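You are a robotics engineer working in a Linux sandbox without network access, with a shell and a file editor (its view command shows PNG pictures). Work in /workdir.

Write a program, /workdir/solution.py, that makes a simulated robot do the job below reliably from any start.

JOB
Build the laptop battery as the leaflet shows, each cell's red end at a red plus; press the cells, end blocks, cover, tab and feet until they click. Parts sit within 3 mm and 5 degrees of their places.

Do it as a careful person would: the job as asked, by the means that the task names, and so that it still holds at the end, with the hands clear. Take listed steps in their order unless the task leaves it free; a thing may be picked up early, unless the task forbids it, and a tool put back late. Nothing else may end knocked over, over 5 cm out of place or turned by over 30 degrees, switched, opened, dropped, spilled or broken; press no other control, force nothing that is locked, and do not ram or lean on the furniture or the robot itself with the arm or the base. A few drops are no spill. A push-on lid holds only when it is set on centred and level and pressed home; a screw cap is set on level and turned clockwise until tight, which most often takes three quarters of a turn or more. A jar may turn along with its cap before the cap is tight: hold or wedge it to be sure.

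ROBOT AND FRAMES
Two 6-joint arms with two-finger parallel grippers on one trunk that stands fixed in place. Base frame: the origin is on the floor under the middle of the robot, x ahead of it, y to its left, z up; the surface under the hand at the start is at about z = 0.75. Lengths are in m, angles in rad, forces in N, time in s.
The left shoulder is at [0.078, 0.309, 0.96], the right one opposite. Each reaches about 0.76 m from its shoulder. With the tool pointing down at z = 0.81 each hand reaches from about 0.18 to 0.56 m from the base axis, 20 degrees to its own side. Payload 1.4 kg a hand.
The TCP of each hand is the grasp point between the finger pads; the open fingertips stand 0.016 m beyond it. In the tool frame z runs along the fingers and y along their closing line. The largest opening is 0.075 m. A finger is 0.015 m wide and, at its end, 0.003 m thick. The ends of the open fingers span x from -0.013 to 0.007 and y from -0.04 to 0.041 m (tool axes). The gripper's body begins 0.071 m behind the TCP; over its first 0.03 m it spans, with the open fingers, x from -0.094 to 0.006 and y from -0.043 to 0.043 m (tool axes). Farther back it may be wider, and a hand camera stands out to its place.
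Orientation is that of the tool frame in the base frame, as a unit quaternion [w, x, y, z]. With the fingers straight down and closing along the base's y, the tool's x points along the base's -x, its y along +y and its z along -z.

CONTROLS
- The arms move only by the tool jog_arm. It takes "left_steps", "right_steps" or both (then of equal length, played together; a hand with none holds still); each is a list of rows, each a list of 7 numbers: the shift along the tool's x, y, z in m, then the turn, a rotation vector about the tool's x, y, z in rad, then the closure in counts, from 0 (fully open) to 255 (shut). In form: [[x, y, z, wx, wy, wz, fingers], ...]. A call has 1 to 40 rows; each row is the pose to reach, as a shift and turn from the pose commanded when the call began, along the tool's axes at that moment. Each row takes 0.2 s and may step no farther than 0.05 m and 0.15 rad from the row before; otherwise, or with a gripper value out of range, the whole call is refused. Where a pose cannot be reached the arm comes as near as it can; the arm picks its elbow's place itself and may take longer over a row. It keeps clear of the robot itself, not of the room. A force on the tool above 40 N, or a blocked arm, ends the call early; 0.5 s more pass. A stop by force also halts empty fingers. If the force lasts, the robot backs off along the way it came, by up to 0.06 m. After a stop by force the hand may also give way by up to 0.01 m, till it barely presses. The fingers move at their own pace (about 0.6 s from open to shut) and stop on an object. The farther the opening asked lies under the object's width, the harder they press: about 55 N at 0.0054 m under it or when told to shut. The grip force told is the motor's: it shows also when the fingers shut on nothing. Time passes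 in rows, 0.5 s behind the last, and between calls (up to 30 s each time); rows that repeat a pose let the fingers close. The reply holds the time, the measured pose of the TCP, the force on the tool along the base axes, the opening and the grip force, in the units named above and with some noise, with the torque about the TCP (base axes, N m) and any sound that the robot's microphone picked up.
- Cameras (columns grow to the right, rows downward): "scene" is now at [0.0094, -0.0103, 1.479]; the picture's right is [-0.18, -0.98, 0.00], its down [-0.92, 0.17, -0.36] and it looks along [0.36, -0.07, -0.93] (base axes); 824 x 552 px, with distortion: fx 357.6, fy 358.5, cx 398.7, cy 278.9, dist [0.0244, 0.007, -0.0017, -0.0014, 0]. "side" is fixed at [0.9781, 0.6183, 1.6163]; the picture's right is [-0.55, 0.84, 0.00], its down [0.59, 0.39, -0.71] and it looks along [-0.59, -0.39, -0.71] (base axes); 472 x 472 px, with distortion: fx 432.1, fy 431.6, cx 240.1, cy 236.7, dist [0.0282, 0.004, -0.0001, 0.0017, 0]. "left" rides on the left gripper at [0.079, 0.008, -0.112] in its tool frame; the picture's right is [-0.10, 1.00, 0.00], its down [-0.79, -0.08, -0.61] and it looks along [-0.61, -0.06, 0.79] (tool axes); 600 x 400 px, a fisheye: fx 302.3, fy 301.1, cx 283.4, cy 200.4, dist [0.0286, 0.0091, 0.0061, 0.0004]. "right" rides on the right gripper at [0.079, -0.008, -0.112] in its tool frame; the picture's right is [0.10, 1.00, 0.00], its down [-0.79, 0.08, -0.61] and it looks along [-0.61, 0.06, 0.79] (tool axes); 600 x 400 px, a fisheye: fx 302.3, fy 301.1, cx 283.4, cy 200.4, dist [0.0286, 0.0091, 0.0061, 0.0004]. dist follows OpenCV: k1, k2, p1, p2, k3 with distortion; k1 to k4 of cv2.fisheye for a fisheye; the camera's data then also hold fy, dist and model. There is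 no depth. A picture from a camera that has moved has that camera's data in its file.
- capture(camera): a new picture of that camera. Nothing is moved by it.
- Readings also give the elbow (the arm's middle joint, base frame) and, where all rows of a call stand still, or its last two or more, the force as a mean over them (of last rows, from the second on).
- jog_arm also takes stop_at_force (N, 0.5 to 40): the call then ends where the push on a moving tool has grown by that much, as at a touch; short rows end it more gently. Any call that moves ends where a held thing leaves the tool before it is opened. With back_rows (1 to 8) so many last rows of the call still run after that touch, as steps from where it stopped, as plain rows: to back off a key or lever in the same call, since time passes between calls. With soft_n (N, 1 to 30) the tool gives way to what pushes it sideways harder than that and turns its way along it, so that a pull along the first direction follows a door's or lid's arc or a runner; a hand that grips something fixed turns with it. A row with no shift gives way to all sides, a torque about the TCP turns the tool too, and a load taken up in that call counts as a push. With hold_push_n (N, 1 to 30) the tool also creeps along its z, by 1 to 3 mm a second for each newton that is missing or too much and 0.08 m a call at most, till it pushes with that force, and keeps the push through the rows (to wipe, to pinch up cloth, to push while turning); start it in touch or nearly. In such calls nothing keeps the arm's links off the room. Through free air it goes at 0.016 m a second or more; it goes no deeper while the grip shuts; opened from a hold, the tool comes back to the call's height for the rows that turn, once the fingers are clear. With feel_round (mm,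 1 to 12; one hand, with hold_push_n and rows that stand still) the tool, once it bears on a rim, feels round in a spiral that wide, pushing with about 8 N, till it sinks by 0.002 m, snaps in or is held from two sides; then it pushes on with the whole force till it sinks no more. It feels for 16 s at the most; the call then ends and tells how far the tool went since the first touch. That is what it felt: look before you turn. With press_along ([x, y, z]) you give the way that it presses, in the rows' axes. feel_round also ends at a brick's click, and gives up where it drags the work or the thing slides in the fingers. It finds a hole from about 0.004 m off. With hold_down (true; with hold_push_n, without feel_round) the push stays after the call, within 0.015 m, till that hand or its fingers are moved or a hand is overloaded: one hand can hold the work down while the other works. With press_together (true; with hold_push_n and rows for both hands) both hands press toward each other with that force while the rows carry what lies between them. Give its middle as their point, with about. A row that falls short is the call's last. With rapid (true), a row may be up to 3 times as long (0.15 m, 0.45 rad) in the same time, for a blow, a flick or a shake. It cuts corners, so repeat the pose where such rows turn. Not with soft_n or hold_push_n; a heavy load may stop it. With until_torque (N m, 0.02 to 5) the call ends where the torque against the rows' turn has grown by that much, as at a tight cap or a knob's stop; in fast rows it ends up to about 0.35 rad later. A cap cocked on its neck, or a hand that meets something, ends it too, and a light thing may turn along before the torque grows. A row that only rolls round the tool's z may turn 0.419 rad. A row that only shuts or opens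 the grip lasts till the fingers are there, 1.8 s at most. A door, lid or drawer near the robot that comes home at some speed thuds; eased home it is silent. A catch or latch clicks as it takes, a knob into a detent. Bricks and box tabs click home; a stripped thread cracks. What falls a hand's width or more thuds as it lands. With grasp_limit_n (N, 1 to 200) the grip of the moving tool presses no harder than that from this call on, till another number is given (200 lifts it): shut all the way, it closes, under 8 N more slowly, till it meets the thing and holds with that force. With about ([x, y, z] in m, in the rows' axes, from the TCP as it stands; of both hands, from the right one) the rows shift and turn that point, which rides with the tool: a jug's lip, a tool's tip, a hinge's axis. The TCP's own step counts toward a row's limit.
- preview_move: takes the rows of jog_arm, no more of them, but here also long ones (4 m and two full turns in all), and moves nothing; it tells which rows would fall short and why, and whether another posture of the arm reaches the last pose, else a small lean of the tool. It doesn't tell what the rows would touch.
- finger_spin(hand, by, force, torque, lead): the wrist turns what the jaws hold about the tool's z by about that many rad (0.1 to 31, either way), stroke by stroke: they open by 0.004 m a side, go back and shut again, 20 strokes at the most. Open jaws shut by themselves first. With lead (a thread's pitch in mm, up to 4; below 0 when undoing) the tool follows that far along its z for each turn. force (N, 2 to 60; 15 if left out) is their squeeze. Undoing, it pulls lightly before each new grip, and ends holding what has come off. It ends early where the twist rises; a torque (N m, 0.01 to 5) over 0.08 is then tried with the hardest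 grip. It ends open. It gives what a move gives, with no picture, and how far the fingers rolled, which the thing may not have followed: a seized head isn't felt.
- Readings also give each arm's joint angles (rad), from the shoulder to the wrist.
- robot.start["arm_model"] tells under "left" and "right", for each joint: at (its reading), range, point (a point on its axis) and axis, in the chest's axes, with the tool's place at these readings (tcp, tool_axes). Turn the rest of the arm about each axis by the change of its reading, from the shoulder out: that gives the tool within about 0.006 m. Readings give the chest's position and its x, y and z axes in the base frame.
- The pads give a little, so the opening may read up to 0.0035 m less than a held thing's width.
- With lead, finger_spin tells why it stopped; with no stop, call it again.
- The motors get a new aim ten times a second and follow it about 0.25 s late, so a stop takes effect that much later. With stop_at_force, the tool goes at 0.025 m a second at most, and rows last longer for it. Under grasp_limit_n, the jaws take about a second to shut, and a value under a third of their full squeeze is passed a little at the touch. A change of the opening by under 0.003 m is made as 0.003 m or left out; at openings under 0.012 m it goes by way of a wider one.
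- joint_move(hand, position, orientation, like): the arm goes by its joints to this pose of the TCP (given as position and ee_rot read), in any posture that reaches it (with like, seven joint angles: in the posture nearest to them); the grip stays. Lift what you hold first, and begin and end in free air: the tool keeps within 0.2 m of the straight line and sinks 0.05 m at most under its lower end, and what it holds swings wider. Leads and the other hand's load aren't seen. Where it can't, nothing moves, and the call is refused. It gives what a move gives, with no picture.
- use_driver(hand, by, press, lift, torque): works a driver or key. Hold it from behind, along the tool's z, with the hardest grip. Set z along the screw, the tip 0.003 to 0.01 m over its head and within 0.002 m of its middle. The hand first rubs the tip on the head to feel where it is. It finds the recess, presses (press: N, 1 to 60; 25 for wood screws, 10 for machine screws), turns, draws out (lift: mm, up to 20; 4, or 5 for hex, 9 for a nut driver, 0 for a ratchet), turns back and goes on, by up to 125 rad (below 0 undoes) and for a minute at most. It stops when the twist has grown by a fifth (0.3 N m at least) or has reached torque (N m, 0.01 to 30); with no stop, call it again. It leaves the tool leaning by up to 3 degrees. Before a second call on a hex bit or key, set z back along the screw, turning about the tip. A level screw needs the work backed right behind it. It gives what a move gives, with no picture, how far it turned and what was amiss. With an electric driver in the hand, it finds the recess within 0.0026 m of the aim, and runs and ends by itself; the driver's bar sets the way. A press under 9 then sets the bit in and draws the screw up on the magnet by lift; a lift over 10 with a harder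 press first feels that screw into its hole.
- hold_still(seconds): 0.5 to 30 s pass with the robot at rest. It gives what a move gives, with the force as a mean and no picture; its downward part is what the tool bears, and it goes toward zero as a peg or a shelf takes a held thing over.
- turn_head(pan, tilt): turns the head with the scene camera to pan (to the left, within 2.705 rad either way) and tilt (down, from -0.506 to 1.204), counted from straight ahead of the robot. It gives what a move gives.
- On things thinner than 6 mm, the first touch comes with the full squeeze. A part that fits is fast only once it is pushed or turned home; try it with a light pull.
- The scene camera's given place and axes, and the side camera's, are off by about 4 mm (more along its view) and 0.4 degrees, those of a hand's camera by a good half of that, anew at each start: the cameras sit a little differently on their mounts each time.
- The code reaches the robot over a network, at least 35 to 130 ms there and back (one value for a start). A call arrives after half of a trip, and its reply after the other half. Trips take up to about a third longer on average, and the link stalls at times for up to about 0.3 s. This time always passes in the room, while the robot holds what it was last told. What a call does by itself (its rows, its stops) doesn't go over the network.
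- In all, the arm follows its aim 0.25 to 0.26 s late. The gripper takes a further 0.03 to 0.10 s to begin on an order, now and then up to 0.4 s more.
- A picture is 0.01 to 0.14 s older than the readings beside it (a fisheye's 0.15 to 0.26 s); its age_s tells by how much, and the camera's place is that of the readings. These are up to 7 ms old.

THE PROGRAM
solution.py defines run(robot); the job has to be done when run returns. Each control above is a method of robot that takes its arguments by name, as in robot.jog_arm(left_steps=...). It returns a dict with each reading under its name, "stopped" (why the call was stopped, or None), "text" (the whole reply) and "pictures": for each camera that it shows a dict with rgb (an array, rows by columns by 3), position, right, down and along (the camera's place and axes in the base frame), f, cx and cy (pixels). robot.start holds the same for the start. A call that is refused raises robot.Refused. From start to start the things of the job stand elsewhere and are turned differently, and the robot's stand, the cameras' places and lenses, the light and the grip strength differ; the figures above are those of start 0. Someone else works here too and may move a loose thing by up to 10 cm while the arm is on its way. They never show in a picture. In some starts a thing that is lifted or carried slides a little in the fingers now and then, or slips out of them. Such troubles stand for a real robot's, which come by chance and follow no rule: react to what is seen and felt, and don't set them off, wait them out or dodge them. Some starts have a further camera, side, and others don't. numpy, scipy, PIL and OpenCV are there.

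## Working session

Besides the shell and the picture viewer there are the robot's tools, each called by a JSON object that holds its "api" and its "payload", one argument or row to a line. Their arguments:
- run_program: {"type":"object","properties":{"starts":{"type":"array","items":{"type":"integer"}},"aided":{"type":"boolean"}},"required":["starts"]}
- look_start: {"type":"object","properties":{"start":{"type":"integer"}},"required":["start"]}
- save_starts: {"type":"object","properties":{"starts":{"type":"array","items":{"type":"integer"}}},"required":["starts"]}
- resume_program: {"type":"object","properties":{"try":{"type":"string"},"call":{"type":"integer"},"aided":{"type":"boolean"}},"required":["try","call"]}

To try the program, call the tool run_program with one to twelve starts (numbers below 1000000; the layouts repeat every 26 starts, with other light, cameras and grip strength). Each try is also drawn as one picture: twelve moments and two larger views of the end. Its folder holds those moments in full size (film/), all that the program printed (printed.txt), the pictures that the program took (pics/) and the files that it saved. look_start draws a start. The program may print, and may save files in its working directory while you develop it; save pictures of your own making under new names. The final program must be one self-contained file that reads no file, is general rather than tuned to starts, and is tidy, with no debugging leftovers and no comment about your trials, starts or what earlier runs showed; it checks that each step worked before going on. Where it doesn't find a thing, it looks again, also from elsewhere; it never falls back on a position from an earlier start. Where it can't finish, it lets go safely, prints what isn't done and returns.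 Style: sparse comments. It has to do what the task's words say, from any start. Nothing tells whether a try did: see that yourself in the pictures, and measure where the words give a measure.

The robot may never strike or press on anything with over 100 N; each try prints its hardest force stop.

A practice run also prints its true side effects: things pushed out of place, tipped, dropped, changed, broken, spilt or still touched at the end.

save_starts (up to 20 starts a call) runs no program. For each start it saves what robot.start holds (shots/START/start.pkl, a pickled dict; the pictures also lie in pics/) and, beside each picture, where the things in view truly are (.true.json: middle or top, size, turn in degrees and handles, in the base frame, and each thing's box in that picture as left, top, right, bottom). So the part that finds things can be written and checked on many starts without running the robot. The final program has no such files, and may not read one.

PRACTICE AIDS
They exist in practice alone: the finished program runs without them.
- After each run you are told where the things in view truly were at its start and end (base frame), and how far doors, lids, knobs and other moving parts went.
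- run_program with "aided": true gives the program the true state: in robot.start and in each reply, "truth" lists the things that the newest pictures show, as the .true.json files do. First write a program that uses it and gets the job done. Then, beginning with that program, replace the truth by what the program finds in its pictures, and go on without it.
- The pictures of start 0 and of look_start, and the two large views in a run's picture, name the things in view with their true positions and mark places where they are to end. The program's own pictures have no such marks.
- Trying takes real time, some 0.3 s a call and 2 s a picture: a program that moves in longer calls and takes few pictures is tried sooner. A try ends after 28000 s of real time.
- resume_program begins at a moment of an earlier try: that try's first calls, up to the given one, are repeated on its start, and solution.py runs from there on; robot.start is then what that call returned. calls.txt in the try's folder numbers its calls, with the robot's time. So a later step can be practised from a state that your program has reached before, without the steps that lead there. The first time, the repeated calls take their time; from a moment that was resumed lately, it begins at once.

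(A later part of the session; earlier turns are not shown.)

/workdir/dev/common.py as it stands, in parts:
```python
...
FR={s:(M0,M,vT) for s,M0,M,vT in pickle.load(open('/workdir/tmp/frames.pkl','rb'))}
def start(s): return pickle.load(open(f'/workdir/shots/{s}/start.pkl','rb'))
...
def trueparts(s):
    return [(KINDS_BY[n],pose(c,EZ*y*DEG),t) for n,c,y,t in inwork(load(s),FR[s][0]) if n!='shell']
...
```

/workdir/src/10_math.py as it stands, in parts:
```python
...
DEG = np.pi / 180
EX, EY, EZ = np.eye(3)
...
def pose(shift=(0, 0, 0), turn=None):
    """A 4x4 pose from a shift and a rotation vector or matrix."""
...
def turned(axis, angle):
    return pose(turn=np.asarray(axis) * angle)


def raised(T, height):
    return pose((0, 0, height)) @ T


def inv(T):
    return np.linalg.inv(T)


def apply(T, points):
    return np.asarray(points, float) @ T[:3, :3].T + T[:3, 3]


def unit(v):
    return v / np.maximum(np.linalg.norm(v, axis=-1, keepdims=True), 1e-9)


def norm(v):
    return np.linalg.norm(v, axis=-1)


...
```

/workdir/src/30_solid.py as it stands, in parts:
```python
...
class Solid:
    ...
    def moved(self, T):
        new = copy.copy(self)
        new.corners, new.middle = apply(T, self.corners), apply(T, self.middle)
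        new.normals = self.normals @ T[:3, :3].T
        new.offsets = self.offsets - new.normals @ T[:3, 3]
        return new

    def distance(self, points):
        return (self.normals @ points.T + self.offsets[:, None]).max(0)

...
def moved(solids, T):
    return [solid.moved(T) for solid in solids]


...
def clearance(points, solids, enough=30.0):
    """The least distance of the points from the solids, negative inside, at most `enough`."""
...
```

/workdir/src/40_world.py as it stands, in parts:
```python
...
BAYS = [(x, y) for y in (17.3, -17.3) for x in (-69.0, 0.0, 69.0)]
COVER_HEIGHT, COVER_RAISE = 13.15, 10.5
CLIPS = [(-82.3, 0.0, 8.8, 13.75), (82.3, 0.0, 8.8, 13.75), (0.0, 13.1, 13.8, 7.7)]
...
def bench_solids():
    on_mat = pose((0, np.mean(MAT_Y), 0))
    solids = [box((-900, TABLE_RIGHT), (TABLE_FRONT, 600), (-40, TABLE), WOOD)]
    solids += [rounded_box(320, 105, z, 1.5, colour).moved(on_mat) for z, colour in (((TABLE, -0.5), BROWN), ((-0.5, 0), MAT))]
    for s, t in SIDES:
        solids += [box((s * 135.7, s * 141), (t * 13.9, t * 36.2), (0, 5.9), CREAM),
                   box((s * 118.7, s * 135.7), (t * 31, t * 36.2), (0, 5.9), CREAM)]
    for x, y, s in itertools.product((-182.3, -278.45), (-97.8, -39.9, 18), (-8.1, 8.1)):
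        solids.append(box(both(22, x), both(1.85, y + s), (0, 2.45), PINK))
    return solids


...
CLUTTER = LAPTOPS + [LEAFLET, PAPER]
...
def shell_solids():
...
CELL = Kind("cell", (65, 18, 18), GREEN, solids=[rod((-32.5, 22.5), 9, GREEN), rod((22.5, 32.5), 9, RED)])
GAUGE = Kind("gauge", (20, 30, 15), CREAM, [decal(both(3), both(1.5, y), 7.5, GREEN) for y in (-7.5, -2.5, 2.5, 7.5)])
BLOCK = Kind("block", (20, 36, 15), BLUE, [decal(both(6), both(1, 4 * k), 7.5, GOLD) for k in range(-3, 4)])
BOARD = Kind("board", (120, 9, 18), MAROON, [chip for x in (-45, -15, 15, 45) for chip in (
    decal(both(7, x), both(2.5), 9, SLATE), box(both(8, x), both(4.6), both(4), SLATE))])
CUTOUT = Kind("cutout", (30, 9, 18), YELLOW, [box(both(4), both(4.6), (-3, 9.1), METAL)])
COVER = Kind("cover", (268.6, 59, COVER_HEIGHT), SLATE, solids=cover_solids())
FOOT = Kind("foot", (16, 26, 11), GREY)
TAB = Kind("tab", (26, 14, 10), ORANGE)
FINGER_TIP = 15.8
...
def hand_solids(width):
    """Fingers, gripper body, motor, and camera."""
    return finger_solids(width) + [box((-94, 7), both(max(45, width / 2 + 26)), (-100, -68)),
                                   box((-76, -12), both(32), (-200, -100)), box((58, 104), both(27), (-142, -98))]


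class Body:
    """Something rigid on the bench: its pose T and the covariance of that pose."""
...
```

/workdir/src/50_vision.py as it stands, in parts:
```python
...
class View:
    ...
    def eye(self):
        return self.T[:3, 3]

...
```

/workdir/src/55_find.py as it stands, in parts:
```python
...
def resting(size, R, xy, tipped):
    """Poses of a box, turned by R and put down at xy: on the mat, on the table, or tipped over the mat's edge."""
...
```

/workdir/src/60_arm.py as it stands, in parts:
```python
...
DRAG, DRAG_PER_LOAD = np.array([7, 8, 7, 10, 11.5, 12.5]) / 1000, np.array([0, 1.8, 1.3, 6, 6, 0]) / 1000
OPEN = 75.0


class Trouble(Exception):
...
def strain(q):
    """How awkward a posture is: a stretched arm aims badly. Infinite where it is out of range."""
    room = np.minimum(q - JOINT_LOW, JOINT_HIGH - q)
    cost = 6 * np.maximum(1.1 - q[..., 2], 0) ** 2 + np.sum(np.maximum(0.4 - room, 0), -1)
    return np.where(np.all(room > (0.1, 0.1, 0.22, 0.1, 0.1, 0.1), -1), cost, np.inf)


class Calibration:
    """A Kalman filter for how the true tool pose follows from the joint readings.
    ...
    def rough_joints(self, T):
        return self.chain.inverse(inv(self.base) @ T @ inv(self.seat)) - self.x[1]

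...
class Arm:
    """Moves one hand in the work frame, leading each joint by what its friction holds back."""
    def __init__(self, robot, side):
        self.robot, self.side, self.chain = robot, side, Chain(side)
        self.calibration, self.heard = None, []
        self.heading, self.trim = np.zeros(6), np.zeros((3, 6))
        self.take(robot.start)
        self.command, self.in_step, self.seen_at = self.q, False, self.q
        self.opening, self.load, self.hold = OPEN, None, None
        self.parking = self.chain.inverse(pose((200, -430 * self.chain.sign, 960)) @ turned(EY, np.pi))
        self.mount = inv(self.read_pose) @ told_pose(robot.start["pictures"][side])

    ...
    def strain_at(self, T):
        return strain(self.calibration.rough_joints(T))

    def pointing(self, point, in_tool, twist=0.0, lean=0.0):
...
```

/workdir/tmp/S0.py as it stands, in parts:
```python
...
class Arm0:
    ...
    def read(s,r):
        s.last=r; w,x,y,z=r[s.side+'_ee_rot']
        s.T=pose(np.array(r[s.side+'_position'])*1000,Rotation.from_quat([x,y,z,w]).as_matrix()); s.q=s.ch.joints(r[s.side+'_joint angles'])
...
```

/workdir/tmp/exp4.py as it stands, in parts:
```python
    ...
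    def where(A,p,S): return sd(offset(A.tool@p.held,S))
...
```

View /workdir/tmp/o1.png

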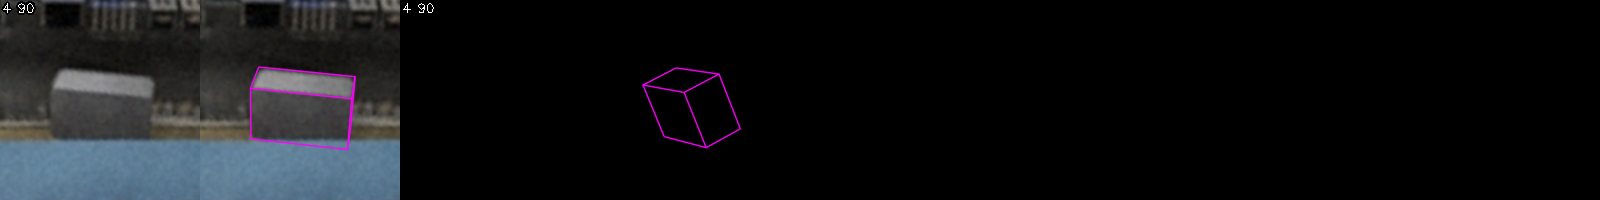

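```bash
cd /workdir
cat > src/70_plan.py <<'EOF'
# ---------------------------------------------------------------- planning the grasps

class Seat:
    """A part's place in the battery and how it is eased into it.

    It rests `proud` above its place until it clicks. Each slide is an (x, y) offset from which the
    part is dragged to its place, and the height of the rim that it rides on meanwhile.
    """

    def __init__(self, name, kind, middle, proud, slides):
        self.name, self.kind, self.T, self.proud, self.slides = name, kind, pose(middle), proud, slides


COVER_TOP = COVER_RAISE + COVER_HEIGHT
SEATS = [Seat("gauge", GAUGE, (-115.45, 0, 12.5), 1.5, [((2.5, 0), 6.5), ((0, 2.5), 3)]),
         Seat("contact block", BLOCK, (115.45, 0, 12.5), 1.5, [((-2.5, 0), 6.5), ((0, 2.5), 3)]),
         *(Seat(f"cell {i + 1}", CELL, (x, y, 12), 7, [((2, 0), 3)]) for i, (x, y) in enumerate(BAYS)),
         Seat("board", BOARD, (-30, 0, 12), 0, [((3, 1.5), 7.9)]),
         Seat("cutout", CUTOUT, (68, 0, 12), 0, [((2.5, 1.5), 7.9)]),
         Seat("cover", COVER, (0, 0, COVER_TOP - COVER_HEIGHT / 2), 1.5, [((2, 0), 2)]),
         *(Seat(name, kind, (x, y, COVER_TOP + kind.size[2] / 2), 1.4, [((2, 2), 0.5)])
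           for name, kind, (x, y, _, _) in zip(("left foot", "right foot", "tab"), (FOOT, FOOT, TAB), CLIPS))]

# How far the fingertips stay above a part's underside when they close along its x or y.
TIP_HEIGHTS = {GAUGE: {0: 9.5, 1: 6.5}, BLOCK: {0: 9.5, 1: 6.5}, CELL: {1: 4.8}, BOARD: {1: 11.5}, CUTOUT: {0: 11.5, 1: 11.5},
               COVER: {1: 4.0}, FOOT: {0: 3.5, 1: 3.5}, TAB: {0: 3.2, 1: 3.2}}
PICK_GAP = 10.0


def release_gap(kind):
    return 4.0 if kind in (BOARD, CUTOUT) else 12.0


def hand_points():
    """Points along the edges of the shut hand, and the side to which each moves as it opens."""
    points, sides = [], []
    for solid, side, pitch in zip(hand_solids(0), (1, 1, -1, -1, 0, 0, 0), (3.5, 18, 3.5, 18, 14, 60, 16)):
        for a, b in solid.corners[solid.edges[solid.sharp, :2]]:
            line = np.linspace(a, b, 2 + int(norm(b - a) / pitch))
            points, sides = points + list(line), sides + [side] * len(line)
    points, first = np.unique(points, axis=0, return_index=True)
    return points, np.array(sides)[first]


HAND_POINTS, HAND_SIDES = hand_points()
HAND_SLACK = 0.05 * np.maximum(norm(HAND_POINTS - FINGER_TIP * EZ) - 8, 0)


def hand_clearances(poses, widths, solids, enough=5.0):
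    """How close the hand comes to the solids in each pose; its far parts are given more room."""
    local = HAND_POINTS + (widths[:, None] * HAND_SIDES / 2)[..., None] * EY
    points = (local @ poses[:, :3, :3].transpose(0, 2, 1) + poses[:, None, :3, 3]).reshape(-1, 3)
    order = np.argsort(points[:, 2])
    points, least = points[order], np.full(len(poses), enough)
    for solid in solids:
        low, high = solid.corners.min(0) - 12, solid.corners.max(0) + 12
        x, y, _ = points[:np.searchsorted(points[:, 2], high[2])].T
        near = np.flatnonzero((x > low[0]) & (x < high[0]) & (y > low[1]) & (y < high[1]))
        trial, point = np.divmod(order[near], len(HAND_POINTS))
        np.minimum.at(least, trial, solid.distance(points[near]) - HAND_SLACK[point])
    return least


def way_out(T):
    """The direction nearest to straight up in which open fingers slide off a part."""
    closing = T[..., :3, 1]
    return unit(EZ - closing * closing[..., 2:])


class Grasps:
    """Tool poses in a part's frame from which it can be set down turned by `lying`."""

    def __init__(self, kind, lying=np.eye(4), rolling=False):
        size, found = np.abs(lying[:3, :3]) @ kind.size, []
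        for axis, sign in itertools.product(TIP_HEIGHTS[kind], (1, -1)):
            closing, along, length = sign * np.eye(3)[axis], np.eye(3)[1 - axis], size[1 - axis]
            shifts = np.array([0, -0.5, 0.5, -1, 1]) * (0.4 * length - 12) if length > 50 else [0]
            for lean, shift in itertools.product(np.arange(-60, 61, 4) if rolling else np.arange(-44, 45, 4), shifts):
                R = pose(turn=closing * lean * DEG)[:3, :3] @ np.c_[np.cross(EZ, closing), closing, -EZ]
                height = min(TIP_HEIGHTS[kind][axis], size[2] - 6) if abs(lean) < 30 or not rolling else max(size[2] / 2 - 5, 3)
                tips = along * shift - R[:, 0] * (1, 1, 0) * 6 * np.clip(-lean / 45, -1, 1) * (not rolling)
                tips += EZ * (height - size[2] / 2 + 6 * abs(R[2, 0]))
                if rolling:
                    tips -= along * np.sign(R[:, 2] @ along) * max(3 + 6 * abs(R[:, 0] @ along) - length / 2, 0) * (abs(lean) > 29)
                cost = (lean / 35) ** 2 * 0.6 + 8 * (shift / length) ** 2 + max(7 + height - size[2], 0) * 0.3
                found.append((inv(lying) @ pose(tips, R) @ pose(-FINGER_TIP * EZ), size[axis], cost))
        self.poses, self.widths, self.costs = (np.array(column) for column in zip(*found))

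    def rate(self, arm, places, gap=PICK_GAP, fixed=(), loose=()):
        """The cost of each grasp with the part at each of the places; infinite where it is impossible."""
        tools = np.array(places)[:, None] @ self.poses
        above = tools.copy()
        above[..., :3, 3] += 45 * way_out(tools)
        costs = np.maximum(arm.strain_at(tools), arm.strain_at(above)) + 3 * tools[..., 2, 1] ** 2
        for solids, least in ((fixed, 0.3), (loose, -6)):
            open_ = np.nonzero(np.isfinite(costs))
            if solids and len(open_[0]):
                room = hand_clearances(tools[open_], self.widths[open_[1]] + gap, solids)
                costs[open_] += np.where(room > least, 0.25 * np.maximum((2.5 if least > 0 else 4) - room, 0) ** 2, np.inf)
        return costs


def alike(kind, T):
    """The poses in which a part is as good as at T."""
    if kind is CELL:
        level = pose(T[:3, 3], np.c_[T[:3, 0], unit(np.cross(EZ, T[:3, 0])), unit(EZ - T[:3, 0] * T[2, 0])])
        return [level @ turned(EX, roll * DEG) for roll in (0, -9, 9, -18, 18, -27, 27)]
    return [T] if kind is COVER else [T, T @ turned(EZ, np.pi)]


class Move:
    """One carry: the arm takes the part at `source` by the grasp and brings it to `target`."""

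    def __init__(self, cost, arm, grasps, index, source, target, final):
        self.cost, self.arm, self.source, self.target, self.final = cost, arm, source, target, final
        self.grasp, self.width = grasps.poses[index], grasps.widths[index]
EOF
python3 - <<'EOF'
p='/workdir/src/60_arm.py'; s=open(p).read()
s=s.replace('''        return strain(self.calibration.rough_joints(T))
''','''        in_base = inv(self.calibration.base) @ T
        x, _, z = np.moveaxis(HAND_CORNERS @ np.swapaxes(in_base[..., :3, :3], -1, -2) + in_base[..., None, :3, 3], -1, 0)
        meets_body = np.any((x < np.where(z < 910, 170, 140)) & (z > 845) & (z < 1010), -1)
        return np.where(meets_body, np.inf, strain(self.calibration.rough_joints(T)))
''').replace("OPEN = 75.0\n","OPEN = 75.0\nHAND_CORNERS = np.vstack([solid.corners for solid in hand_solids(OPEN)])\n")
open(p,'w').write(s)
p='/workdir/src/40_world.py'; s=open(p).read()
s=s.replace("COVER_RAISE = 13.15, 10.5","COVER_RAISE = 13.15, 10.8")
open(p,'w').write(s)
EOF
cat > tmp/p1.py <<'EOF'
exec(open('/workdir/dev/common.py').read())
class R0:
    def __init__(s,n): s.start=start(n)
def layout(s):
    out=[]
    for k,T,tl in trueparts(s):
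        R=T[:3,:3]; xy=T[:2,3]
        if k is CELL: tl=0
        if tl>80 or (k is BOARD and tl>30): R=R@pose(turn=np.cross(np.eye(3)[np.argmin(k.size[:2])],EZ)*np.pi/2)[:3,:3]
        g=np.stack(np.meshgrid(np.arange(-12,12,.5),np.arange(-12,12,.5)),-1).reshape(-1,2)+xy
        P=resting(k.size,np.tile(R,(len(g),1,1)),g,3<tl<80); P=P[norm(P[:,:3,3]-T[:3,3]).argmin()]
        b=Body(k.solids,P,None); b.kind=k; out.append(b)
    arms=[Arm(R0(s),side) for side in ('right','left')]
    for A in arms: A.calibration=Calibration(A.chain,FR[s][0])
    return out,arms
def leanof(T): return np.degrees(np.arccos(-T[2,2]))
if __name__=='__main__':
  print(len(HAND_POINTS))
  for s in eval(sys.argv[1]):
    parts,arms=layout(s); fixed=bench_solids()+CLUTTER+shell_solids(); o=''; t=time.time()
    for seat in SEATS:
        k=seat.kind; G=Grasps(k); best=(np.inf,)
        tg=alike(k,raised(seat.T,seat.proud or 1.5)); cand=[p for p in parts if p.kind is k]
        if not cand: o+=f' ({k.name} unseen)'; continue
        why=[]
        for A in arms:
            ct=G.rate(A,tg,release_gap(k),fixed)
            for p in cand:
                src=alike(k,p.T) if k is CELL else [p.T]
                cs=G.rate(A,src,PICK_GAP,fixed,[q.kind.hull.moved(q.T) for q in parts]); c=cs.min(0)+ct.min(0)+G.costs; i=c.argmin(); why+=[(cs.min(),ct.min())]
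                if c[i]<best[0]: best=(c[i],p,A,leanof(tg[ct[:,i].argmin()]@G.poses[i]),cs.min(0)[i],ct.min(0)[i])
        if len(best)==1: o+=f' [{seat.name} NONE src{min(w[0] for w in why):.1f} seat{min(w[1] for w in why):.1f}]'; parts.remove(cand[0])
        else:
            parts.remove(best[1])
            if best[0]>1.6: o+=f' {seat.name}({best[2].side[0]} {best[0]:.1f}={best[4]:.1f}+{best[5]:.1f} L{best[3]:.0f})'
        fixed=fixed+moved(k.solids if k is COVER else [k.hull],seat.T)
    print(s,f'{time.time()-t:.0f}s',o,flush=True)
EOF
export OMP_NUM_THREADS=1; python3 tmp/p1.py 'range(13)' > tmp/a.txt 2>&1 & python3 tmp/p1.py 'range(13,26)' > tmp/b.txt 2>&1; wait; cat tmp/a.txt tmp/b.txt
```

```text
300
0 2s  cell 6(l 1.8=0.4+1.4 L18) [board NONE src0.0 seat1.2] [cutout NONE srcinf seat0.0] tab(r 2.2=1.3+0.0 L40)
1 2s  [cell 6 NONE src0.0 seat0.0] [board NONE src0.0 seat1.0]
2 2s  [contact block NONE srcinf seat0.0] [board NONE src0.0 seat1.0] [tab NONE srcinf seat0.0]
3 2s  gauge(r 1.7=0.2+0.2 L44) [cell 6 NONE src0.0 seat0.0] [board NONE src0.0 seat1.0] [right foot NONE srcinf seat0.0]
4 2s  gauge(l 2.0=1.2+0.0 L40) [cell 5 NONE src0.0 seat0.0] [cell 6 NONE src0.0 seat0.1] [board NONE srcinf seat2.9] [left foot NONE srcinf seat0.0] [right foot NONE srcinf seat0.0]
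5 2s  [board NONE src0.0 seat1.0] [cutout NONE srcinf seat0.0]
6 1s  [gauge NONE src0.0 seat0.0] cell 3(l 2.2=0.0+1.3 L43) [cell 6 NONE src0.4 seat0.1] [board NONE srcinf seatinf]
7 2s  [gauge NONE srcinf seat0.0] cell 6(r 1.8=0.3+1.4 L18) [board NONE src0.0 seat1.0] [cutout NONE src0.6 seat0.0]
8 2s  [gauge NONE src0.0 seat0.0] [cell 6 NONE srcinf seat0.0] [board NONE src0.0 seat1.3]
9 1s  cell 5(l 1.8=0.5+0.9 L33) [cell 6 NONE src0.5 seat0.0] [board NONE src0.0 seatinf] [cutout NONE srcinf seat0.0] left foot(r 1.7=0.0+0.9 L40) [right foot NONE srcinf seat0.0]
10 2s  [cell 6 NONE src0.0 seat0.0] [board NONE src0.0 seat1.0]
11 1s  [gauge NONE src0.0 seat0.1] cell 3(l 1.8=0.0+1.0 L43) [cell 6 NONE src0.6 seat0.0] [board NONE src0.0 seat2.9]
12 2s  gauge(r 2.0=0.0+0.8 L44) cell 6(l 5.0=1.4+3.2 L18) [board NONE src0.0 seat1.0] [cutout NONE src0.8 seat0.0] cover(r 2.1=1.0+1.0 L16) tab(r 1.7=0.0+0.6 L44)
300
13 1s  cell 4(r 1.9=1.0+0.0 L32) [cell 6 NONE srcinf seat0.0] [board NONE src0.0 seatinf]
14 2s  [gauge NONE srcinf seat0.0] [contact block NONE srcinf seat0.0] cell 6(l 2.3=0.6+1.7 L18) [board NONE src0.0 seat1.0]
15 2s  [gauge NONE src0.0 seat0.0] cell 6(l 1.7=0.2+1.5 L18) [board NONE srcinf seat1.0] [cutout NONE srcinf seat0.0]
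16 2s  cell 6(r 2.5=1.7+0.3 L29) [board NONE src0.0 seat1.0] [cutout NONE srcinf seat0.0] [right foot NONE srcinf seat0.0] [tab NONE srcinf seat0.0]
17 2s  [gauge NONE srcinf seat0.0] [board NONE src0.0 seat1.0]
18 1s  [gauge NONE src0.0 seat0.0] [contact block NONE src0.0 seat0.1] cell 3(l 2.8=0.5+1.7 L40) [cell 5 NONE src0.0 seat0.0] [cell 6 NONE src0.0 seat0.1] [board NONE src0.0 seatinf]
19 1s  gauge(r 2.2=0.0+1.0 L44) [contact block NONE srcinf seat0.1] cell 1(r 3.0=1.0+0.9 L43) [cell 2 NONE src0.0 seat0.2] [cell 3 NONE src0.0 seat0.2] cell 4(l 4.5=1.7+2.5 L33) [cell 5 NONE src0.1 seat0.1] [cell 6 NONE src0.1 seat0.1] [board NONE src0.0 seatinf] cover(r 1.9=0.1+1.0 L32) [right foot NONE srcinf seat0.0]
20 2s  [contact block NONE srcinf seat0.0] cell 6(l 3.3=0.4+2.6 L18) [board NONE src0.0 seat1.0]
21 1s  cell 3(r 1.9=0.8+0.7 L26) [cell 5 NONE src0.0 seat0.0] [cell 6 NONE src0.1 seat0.0] [board NONE src0.0 seatinf]
22 1s  cell 2(r 1.8=0.7+0.0 L40) cell 3(r 2.9=1.8+0.0 L40) cell 5(l 1.9=0.3+1.1 L36) [cell 6 NONE src1.2 seat0.0] [board NONE srcinf seatinf]
23 2s  [gauge NONE src0.0 seat0.0] cell 6(l 2.9=0.2+2.8 L18) board(l 3.2=1.5+1.3 L20) [left foot NONE src0.0 seat0.0] [right foot NONE srcinf seat0.0]
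24 2s  [cell 6 NONE src0.0 seat0.0] [board NONE src0.0 seat1.0] right foot(r 2.3=1.4+0.0 L44)
25 2s  cell 6(l 2.3=0.4+1.9 L18) [board NONE srcinf seat1.0] [tab NONE srcinf seat0.0]
```

```bash
cd /workdir && python3 - <<'EOF'
p='/workdir/src/60_arm.py'; s=open(p).read()
a=s.index("        x, _, z = np.moveaxis(HAND_CORNERS"); b=s.index("        return np.where(meets_body")
s=s[:a]+'''        corners = HAND_CORNERS @ np.swapaxes(in_base[..., :3, :3], -1, -2) + in_base[..., None, :3, 3]
        x, z, off_shoulder = corners[..., 0], corners[..., 2], norm(corners[..., :2] - self.chain.root[:2])
        meets_body = np.any((z > 850) & (((x < 176) & (z < 916)) | ((off_shoulder < 80) & (z < 1010))), -1)
'''+s[b:]
open(p,'w').write(s)
p='/workdir/src/70_plan.py'; s=open(p).read()
a=s.index("class Grasps")
s=s[:a]+'''class Grasps:
    """Tool poses in a part's frame from which it can be set down turned by `lying`.

    Each also comes canted, one finger lower than the other: a cell does not mind, and a block rocks a little.
    """
    CANTS = np.array([0, -6, 6, -12, 12, -19, 19, -27, 27])

    def __init__(self, kind, lying=np.eye(4), rolling=False):
        size, found = np.abs(lying[:3, :3]) @ kind.size, []
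        for axis, sign in itertools.product(TIP_HEIGHTS[kind], (1, -1)):
            closing, along, length = sign * np.eye(3)[axis], np.eye(3)[1 - axis], size[1 - axis]
            shifts = np.array([0, -0.5, 0.5, -1, 1]) * (0.4 * length - 12) if length > 50 else [0]
            for lean, shift in itertools.product(np.arange(-60, 61, 4) if rolling else np.arange(-44, 45, 4), shifts):
                R = pose(turn=closing * lean * DEG)[:3, :3] @ np.c_[np.cross(EZ, closing), closing, -EZ]
                if rolling and abs(lean) > 29:
                    height = max(size[2] / 2 - 5, 3)
                    tips = along * (shift - np.sign(R[:, 2] @ along) * max(3 + 6 * abs(R[:, 0] @ along) - length / 2, 0))
                else:
                    height = min(TIP_HEIGHTS[kind][axis], size[2] - 5.5)
                    tips = along * (shift - R[:, 0] @ along * 6 * np.clip(-lean / 45, -1, 1))
                tips += EZ * (height - size[2] / 2 + 6 * abs(R[2, 0]))
                pivot = pose(EZ * height / 2 * (kind is not CELL))
                cants = pivot @ np.array([turned(along, cant * DEG) for cant in self.CANTS]) @ inv(pivot)
                cost = 0.6 * (lean / 35) ** 2 + 8 * (shift / length) ** 2 + 0.3 * max(7 + height - size[2], 0)
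                found.append((inv(lying) @ cants @ pose(tips, R) @ pose(-FINGER_TIP * EZ), size[axis], cost))
        self.kind = kind
        self.poses, self.widths, self.costs = (np.array(column) for column in zip(*found))

    def rate(self, arm, places, most_cant, gap=PICK_GAP, fixed=(), loose=()):
        """For each place of the part and each grasp the least cost, infinite if it is impossible, and the tool's pose."""
        cants = self.CANTS[np.abs(self.CANTS) <= most_cant]
        tools = np.array(places)[:, None, None] @ self.poses[:, :len(cants)]
        above = tools.copy()
        above[..., :3, 3] += 45 * way_out(tools)
        costs = np.maximum(arm.strain_at(tools), arm.strain_at(above)) + (cants / (25 if self.kind is CELL else 11)) ** 2
        for solids, least, ample in ((fixed, 0.3, 2.5), (loose, -6, 4)):
            possible = np.nonzero(np.isfinite(costs))
            if solids and len(possible[0]):
                room = hand_clearances(tools[possible], self.widths[possible[1]] + gap, solids)
                costs[possible] += np.where(room > least, 0.25 * np.maximum(ample - room, 0) ** 2, np.inf)
        return costs.min(2), np.take_along_axis(tools, costs.argmin(2)[..., None, None, None], 2)[:, :, 0]
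'''
open(p,'w').write(s)
p='/workdir/tmp/p1.py'; s=open(p).read()
s=s.replace("tg=alike(k,raised(seat.T,seat.proud or 1.5));","S=raised(seat.T,seat.proud or 3); tg=[S] if k in (CELL,COVER) else [S,S@turned(EZ,np.pi)];")
s=s.replace("ct=G.rate(A,tg,release_gap(k),fixed)","ct,tt=G.rate(A,tg,{CELL:27,BOARD:12,CUTOUT:12}.get(k,0),0 if k in (BOARD,CUTOUT) else 8,fixed)")
s=s.replace("src=alike(k,p.T) if k is CELL else [p.T]","src=[p.T]").replace("cs=G.rate(A,src,PICK_GAP","cs,_=G.rate(A,src,27,PICK_GAP").replace("leanof(tg[ct[:,i].argmin()]@G.poses[i])","leanof(tt[ct[:,i].argmin(),i])").replace("best[0]>1.6","best[0]>2.5")
open(p,'w').write(s)
EOF
export OMP_NUM_THREADS=1; python3 tmp/p1.py 'range(13)' > tmp/a.txt 2>&1 & python3 tmp/p1.py 'range(13,26)' > tmp/b.txt 2>&1; wait; cat tmp/a.txt tmp/b.txt
```

```text
300
0 3s  [cutout NONE srcinf seat0.0]
1 3s  [cell 6 NONE src0.0 seat0.0]
2 4s  contact block(r 5.4=4.0+0.0 L44) [tab NONE srcinf seat0.0]
3 3s  [cell 6 NONE src0.0 seat0.0] [right foot NONE srcinf seat0.0]
4 3s  cell 5(l 3.9=0.7+2.8 L19) [cell 6 NONE src0.0 seat0.1] board(r 5.0=2.0+1.8 L41) [left foot NONE src0.9 seat0.0]
5 4s  [cutout NONE srcinf seat0.0]
6 2s  [gauge NONE src0.0 seat0.0] cell 3(l 3.3=0.0+2.2 L41) [cell 6 NONE src2.8 seat0.1] board(r 3.6=1.6+1.2 L32)
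7 4s  [gauge NONE src1.0 seat0.0]
8 3s  [gauge NONE src0.0 seat0.0] [cell 6 NONE srcinf seat0.0]
9 3s  [cell 6 NONE src0.3 seat0.0] [cutout NONE srcinf seat0.0] [right foot NONE srcinf seat0.0]
10 3s  [cell 6 NONE src0.0 seat0.0]
11 3s  [gauge NONE src0.0 seat0.0] [cell 6 NONE src0.7 seat0.0]
12 3s  [cell 6 NONE src0.0 seat0.0]
300
13 3s  [cell 6 NONE srcinf seat0.0]
14 4s  [gauge NONE srcinf seat0.0] [contact block NONE srcinf seat0.0]
15 4s  [gauge NONE src0.0 seat0.0] board(r 4.8=1.3+2.1 L45) [cutout NONE srcinf seat0.0]
16 3s  cutout(r 2.5=1.4+0.0 L44) [right foot NONE srcinf seat0.0] [tab NONE srcinf seat0.0]
17 4s  gauge(r 5.6=4.5+0.2 L44)
18 2s  gauge(l 9.7=8.3+0.0 L44) contact block(r 4.1=3.2+0.0 L28) [cell 5 NONE src0.0 seat0.0] [cell 6 NONE src0.0 seat0.1]
19 2s  cell 1(r 3.5=1.4+0.9 L41) [cell 2 NONE src0.0 seat0.4] [cell 3 NONE src0.0 seat0.4] cell 4(l 3.8=1.0+2.3 L33) [cell 5 NONE src0.1 seat0.1] [cell 6 NONE src0.1 seat0.1] [right foot NONE srcinf seat0.0]
20 4s  contact block(r 2.9=1.5+0.0 L44)
21 3s  cell 3(r 2.8=1.8+0.7 L27) [cell 5 NONE src0.0 seat0.0] [cell 6 NONE src0.1 seat0.0]
22 3s  [cell 6 NONE src0.7 seat0.0] [board NONE srcinf seat0.0]
23 3s  [gauge NONE src0.0 seat0.0] cell 6(l 2.6=0.7+1.9 L19) [left foot NONE src0.0 seat0.0] [right foot NONE srcinf seat0.0]
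24 4s  [cell 6 NONE src0.0 seat0.0]
25 4s  [tab NONE srcinf seat0.0]
```

```bash
cd /workdir && python3 - <<'EOF'
p='/workdir/src/70_plan.py'; s=open(p).read()
s=s.replace("CELL: {1: 4.8}","CELL: {0: 4.8, 1: 4.8}")
s=s.replace('''        for axis, sign in itertools.product(TIP_HEIGHTS[kind], (1, -1)):
''','''        for axis, sign in itertools.product(TIP_HEIGHTS[kind] if rolling or kind is not CELL else [1], (1, -1)):
''').replace("np.arange(-60, 61, 4) if rolling","np.arange(-72, 73, 4) if rolling")
s=s.replace("0.3 * max(7 + height - size[2], 0)\n","0.3 * max(7 + height - size[2], 0) + 2 * (size[axis] > 60)\n")
s=s.replace('''        self.kind = kind
        self.poses''','''        self.kind, self.lying = kind, lying
        self.poses''')
s=s.replace('''    def rate(self''','''    def best(self, extra_costs, count):
        """The cheapest grasps once these costs are added."""
        few, costs = copy.copy(self), self.costs + extra_costs
        few.chosen = np.argsort(costs)[:min(count, np.isfinite(costs).sum())]
        few.poses, few.widths, few.costs = self.poses[few.chosen], self.widths[few.chosen], costs[few.chosen]
        return few

    def rate(self''')
s=s.replace('''        self.name, self.kind, self.T, self.proud, self.slides = name, kind, pose(middle), proud, slides
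''','''        self.name, self.kind, self.T, self.proud, self.slides = name, kind, pose(middle), proud, slides
        self.clicks = kind not in (BOARD, CUTOUT)
        self.most_cant = 27 if kind is CELL else 0 if self.clicks else 12
        self.ways = [self.T] if kind in (CELL, COVER) else [self.T, self.T @ turned(EZ, np.pi)]
''').replace('(-30, 0, 12), 0,','(-30, 0, 12), 3,').replace('(68, 0, 12), 0,','(68, 0, 12), 3,')
s=s.replace('''def release_gap(kind):
    return 4.0 if kind in (BOARD, CUTOUT) else 12.0


''','')
s+='''

class Move:
    """One carry: the arm's tool poses at both ends, and where the part then is. A final move ends at the seat."""

    def __init__(self, cost, arm, width, take, leave, target, final):
        self.cost, self.arm, self.width, self.final = cost, arm, width, final
        self.take, self.leave, self.target = take, leave, target


class Planner:
    """Finds the best way for a part to its seat: directly, or by way of a free spot on the mat."""

    def __init__(self, arms, seat, battery, fixed, parts):
        self.arms, self.kind, self.fixed, self.parts = arms, seat.kind, fixed, parts
        self.grasps = Grasps(seat.kind)
        self.targets = [battery @ raised(T, seat.proud) for T in seat.ways]
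        self.at_seat = {arm: self.grasps.rate(arm, self.targets, seat.most_cant, 8 * seat.clicks, fixed) for arm in arms}

    def loose(self, but=None):
        return [part.kind.hull.moved(part.T) for part in self.parts if part is not but]

    def direct(self, T, loose):
        moves = []
        for arm, (seat_costs, leaves) in self.at_seat.items():
            grasps = self.grasps.best(seat_costs.min(0), 200)
            if len(grasps.costs) and (self.kind is CELL or T[2, 2] > 0.4):
                (costs,), (takes,) = grasps.rate(arm, [T], 27, PICK_GAP, self.fixed, loose)
                costs += grasps.costs + 0.5 * arm.parked
                i = costs.argmin()
                way = seat_costs[:, grasps.chosen[i]].argmin()
                moves.append(Move(costs[i], arm, grasps.widths[i], takes[i], leaves[way, grasps.chosen[i]], self.targets[way], True))
        return cheapest(moves)

    def spots(self, part, lying):
        """Free poses on the mat and their costs. Cells go best on the rails, where they cannot roll."""
        half = np.abs(lying[:3, :3]) @ self.kind.size / 2
        grid = itertools.product(np.arange(-270, 271, 45), (-112, -70, -10), np.arange(0, 360, 30))
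        spots = [(pose((x, y, half[2]), EZ * yaw * DEG) @ lying, 2.0 * (self.kind is CELL)) for x, y, yaw in grid]
        things = self.loose(part) + [solid for solid in self.fixed if solid.corners[:, 2].max() > 1]
        spots = [(T, cost) for T, cost in spots if clearance(apply(T, self.kind.points[::3]), things, 16) >= 16
                 and np.all(apply(T, 0.6 * self.kind.hull.corners) @ OUTWARD.T < MAT_EDGES - 8)]
        if self.kind is CELL:
            railed = [pose((x, y, half[2]), EZ * yaw) for x, y in RAILS for yaw in (0, np.pi)]
            spots += [(T, 0.0) for T in railed if clearance(apply(T, self.kind.points), self.loose(part), 12) >= 12]
        return np.array([T for T, _ in spots]), np.array([cost for _, cost in spots])

    def onward(self, places):
        """Roughly what it costs to go on from each place to the seat."""
        least = np.full(len(places), 12.0) + np.abs(places[:, 0, 3]) / 100
        for arm, (seat_costs, _) in self.at_seat.items():
            grasps = self.grasps.best(seat_costs.min(0), 40)
            if len(grasps.costs) and places[0, 2, 2] > 0.9:
                least = np.minimum(least, np.min(grasps.rate(arm, places, 0)[0] + grasps.costs, 1))
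        return least

    def detour(self, part):
        lying = np.eye(4)
        if self.kind is not CELL and part.T[2, 2] < -0.5:
            side = np.eye(3)[np.argmin(self.kind.size[:2])]
            lying = pose(turn=np.cross(side, EZ) * np.copysign(np.pi / 2, part.T[2, :3] @ side))
        places, place_costs = self.spots(part, lying)
        if not len(places):
            return None
        place_costs = place_costs + self.onward(places) + norm(places[:, :3, 3] - part.T[:3, 3]) / 500 + 2.5
        moves, every = [], Grasps(self.kind, lying, rolling=True)
        for arm in self.arms:
            (costs,), (takes,) = every.rate(arm, [part.T], 27, PICK_GAP, self.fixed, self.loose())
            for i in every.best(costs, 30).chosen:
                grasp = every.best(np.where(np.arange(len(costs)) == i, costs + 0.5 * arm.parked, np.inf), 1)
                if not moves or grasp.costs[0] + place_costs.min() < cheapest(moves).cost:
                    moves += self.set_downs(arm, grasp, takes[i], places, place_costs, self.loose(part))
        return cheapest(moves)

    def set_downs(self, arm, grasp, take, places, place_costs, loose):
        """The best move with one grasp, if any. The part may be let go on an edge, short of upright, to fall flat."""
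        closing, up = grasp.poses[0, 0, :3, 1], grasp.lying[2, :3]
        length, height = np.abs([np.cross(closing, up), up]) @ self.kind.size
        tilts = np.array([0, -0.17, 0.17, -0.35, 0.35, -0.55, 0.55]) * np.arctan2(length, height) if length < 50 else [0]
        targets = np.concatenate([raised(places @ turned(closing, a), (length * abs(np.sin(a)) - height * (1 - np.cos(a))) / 2
                                         * (self.kind is not CELL)) for a in tilts])
        base = np.concatenate([place_costs + grasp.costs[0] + 8 * a ** 2 for a in tilts])
        lowest = np.min((targets @ grasp.poses[0, 0])[:, 2] @ np.c_[HAND_POINTS, np.ones(len(HAND_POINTS))].T - HAND_SLACK, 1)
        short = np.argsort(np.where(lowest > 0.5, base + grasp.rate(arm, targets, 0)[0][:, 0], np.inf))[:60]
        costs, leaves = grasp.rate(arm, targets[short], 0, PICK_GAP, self.fixed + loose)
        costs = costs[:, 0] + base[short]
        i = costs.argmin()
        return [Move(costs[i], arm, grasp.widths[0], take, leaves[i, 0], targets[short[i]], False)] if np.isfinite(costs[i]) else []

    def move(self, part):
        direct = self.direct(part.T, self.loose())
        return direct if direct and direct.cost < 3.2 else cheapest([direct, self.detour(part)])


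def cheapest(moves):
    return min((move for move in moves if move and np.isfinite(move.cost)), key=lambda move: move.cost, default=None)


'''
open(p,'w').write(s)
p='/workdir/src/40_world.py'; s=open(p).read()
s=s.replace("COVER_HEIGHT, COVER_RAISE =","RAILS = list(itertools.product((-182.3, -278.45), (-97.8, -39.9, 18)))\nCOVER_HEIGHT, COVER_RAISE =").replace("for x, y, s in itertools.product((-182.3, -278.45), (-97.8, -39.9, 18), (-8.1, 8.1)):","for (x, y), s in itertools.product(RAILS, (-8.1, 8.1)):")
open(p,'w').write(s)
p='/workdir/src/60_arm.py'; s=open(p).read()
s=s.replace("self.opening, self.load, self.hold = OPEN, None, None","self.opening, self.load, self.hold, self.parked = OPEN, None, None, True")
s=s.replace("HAND_CORNERS = np.vstack([solid.corners for solid in hand_solids(OPEN)])","HAND_CORNERS = np.array([(x, s * y, z) for x, y, z in ((6, 25, 16), (-94, 45, -68), (7, 45, -68), (104, 27, -98)) for s in (1, -1)])")
open(p,'w').write(s)
EOF
cat > tmp/p2.py <<'EOF'
__name__='x'; exec(open('/workdir/tmp/p1.py').read())
for s in eval(sys.argv[1]):
    parts,arms=layout(s); fixed=bench_solids()+CLUTTER+shell_solids(); o=''; t=time.time()
    for seat in SEATS:
        k=seat.kind; P=Planner(arms,seat,np.eye(4),fixed,parts); cand=[p for p in parts if p.kind is k]
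        p=min(cand,key=lambda p:getattr(P.direct(p.T,P.loose()),'cost',99))
        for n in range(4):
            m=P.move(p)
            if m is None: o+=f' [{seat.name} NONE]'; break
            for A in arms: A.parked=A is not m.arm
            if m.final:
                if m.cost>2.5: o+=f' {seat.name}({m.arm.side[0]} {m.cost:.1f})'
                break
            o+=f' {seat.name}>({m.arm.side[0]} {m.cost:.1f} L{leanof(m.take):.0f}/{leanof(m.leave):.0f} t{leanof(-m.target):.0f} @{m.target[0,3]:.0f},{m.target[1,3]:.0f})'
            z=m.target[:3,2]; p.T=pose((*m.target[:2,3],k.size[2]/2),pose(turn=unit(np.cross(z,EZ))*np.arccos(min(1,z[2])))[:3,:3]@m.target[:3,:3])
        parts.remove(p)
        fixed=fixed+moved(k.solids if k is COVER else [k.hull],seat.T)
    print(s,f'{time.time()-t:.0f}s',o,flush=True)
EOF
export OMP_NUM_THREADS=1; python3 tmp/p2.py 'range(13)' > tmp/a.txt 2>&1 & python3 tmp/p2.py 'range(13,26)' > tmp/b.txt 2>&1; wait; cat tmp/a.txt tmp/b.txt
```

```text
0 3s  [cutout NONE]
1 2s  cell 6>(l 3.1 L8/8 t0 @-278,18) cell 6(l 2.7)
2 4s  gauge>(r 3.9 L66/24 t0 @225,-112) contact block>(r 5.4 L40/41 t11 @180,-10) tab>(l 7.5 L30/41 t19 @0,-112)
3 2s  cell 6>(l 3.0 L8/8 t0 @-278,18) right foot>(r 6.4 L28/41 t23 @180,-10)
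4 4s  cell 5>(l 3.1 L8/8 t0 @-278,-98) cell 6>(l 3.6 L12/12 t0 @-278,18) cell 6>(l 3.4 L12/12 t0 @-278,18) cell 6>(l 3.4 L12/12 t0 @-278,18) cell 6>(l 3.4 L12/12 t0 @-278,18) board(r 5.5) [left foot NONE]
5 2s  [cutout NONE]
6 3s  gauge>(r 17.4 L31/20 t0 @180,-10) gauge>(r 16.6 L20/20 t0 @180,-10) gauge>(r 16.6 L20/20 t0 @180,-10) gauge>(r 16.6 L20/20 t0 @180,-10) cell 3(l 3.3) cell 6>(l 7.0 L20/8 t0 @-278,-40) cell 6(l 2.7) board(r 4.1)
7 2s 
8 3s  gauge>(r 3.8 L0/0 t0 @180,-112) cell 6>(l 5.5 L28/28 t0 @-278,-40)
9 2s  cell 6>(l 5.1 L12/0 t0 @-182,-98) cutout>(r 4.7 L42/39 t9 @270,-70) right foot>(r 6.4 L31/41 t23 @180,-10)
10 2s  cell 6>(l 3.0 L13/12 t0 @-278,18) cell 6(l 2.5)
11 2s  gauge>(r 4.3 L0/0 t0 @180,-112) cell 6>(l 4.4 L13/4 t0 @-278,-40)
12 2s  gauge(r 2.6) cell 6>(l 2.9 L12/12 t0 @-278,18)
13 2s  [cell 6 NONE]
14 3s  gauge>(r 5.9 L38/33 t19 @180,-112) contact block>(r 5.3 L38/33 t19 @270,-70)
15 3s  gauge>(r 3.9 L16/16 t0 @180,-112) board(l 4.9) [cutout NONE]
16 3s  cell 6(r 2.7) cutout(r 2.5) [right foot NONE] [tab NONE]
17 2s  gauge>(r 4.8 L20/44 t0 @180,-112)
18 2s  gauge>(r 4.2 L0/0 t0 @180,-112) contact block(r 4.6) cell 5>(l 3.2 L0/0 t0 @-278,-98) cell 6>(l 4.1 L12/12 t0 @-278,-40) cell 6(l 2.5) board(r 2.8)
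19 4s  gauge(r 2.8) cell 1(r 3.5) cell 2>(l 5.3 L6/0 t0 @-182,-98) cell 3>(l 6.3 L12/12 t0 @-182,-98) cell 4(l 4.3) cell 5>(l 8.3 L40/40 t0 @-182,-98) cell 6>(l 18.2 L30/28 t0 @-182,-98) cell 6>(r 6.9 L36/36 t0 @225,-112) right foot>(r 8.7 L43/45 t23 @180,-10)
20 2s  contact block(r 2.9)
21 2s  cell 3(r 2.8) cell 5>(l 3.3 L4/4 t0 @-182,-98) cell 6>(r 10.1 L40/40 t0 @180,-70)
22 2s  cell 6>(l 5.4 L14/8 t0 @-182,-98) [board NONE]
23 3s  gauge>(r 4.9 L12/12 t0 @225,-70) cell 6(l 2.6) left foot>(r 4.0 L20/20 t0 @135,-112) [right foot NONE]
24 4s  cell 6>(l 3.1 L8/8 t0 @-278,18) cell 6>(l 3.0 L12/12 t0 @-278,18) cell 6>(l 3.0 L12/12 t0 @-278,18) cell 6>(l 3.0 L12/12 t0 @-278,18)
25 3s  tab>(l 3.7 L58/32 t0 @45,-112)
```

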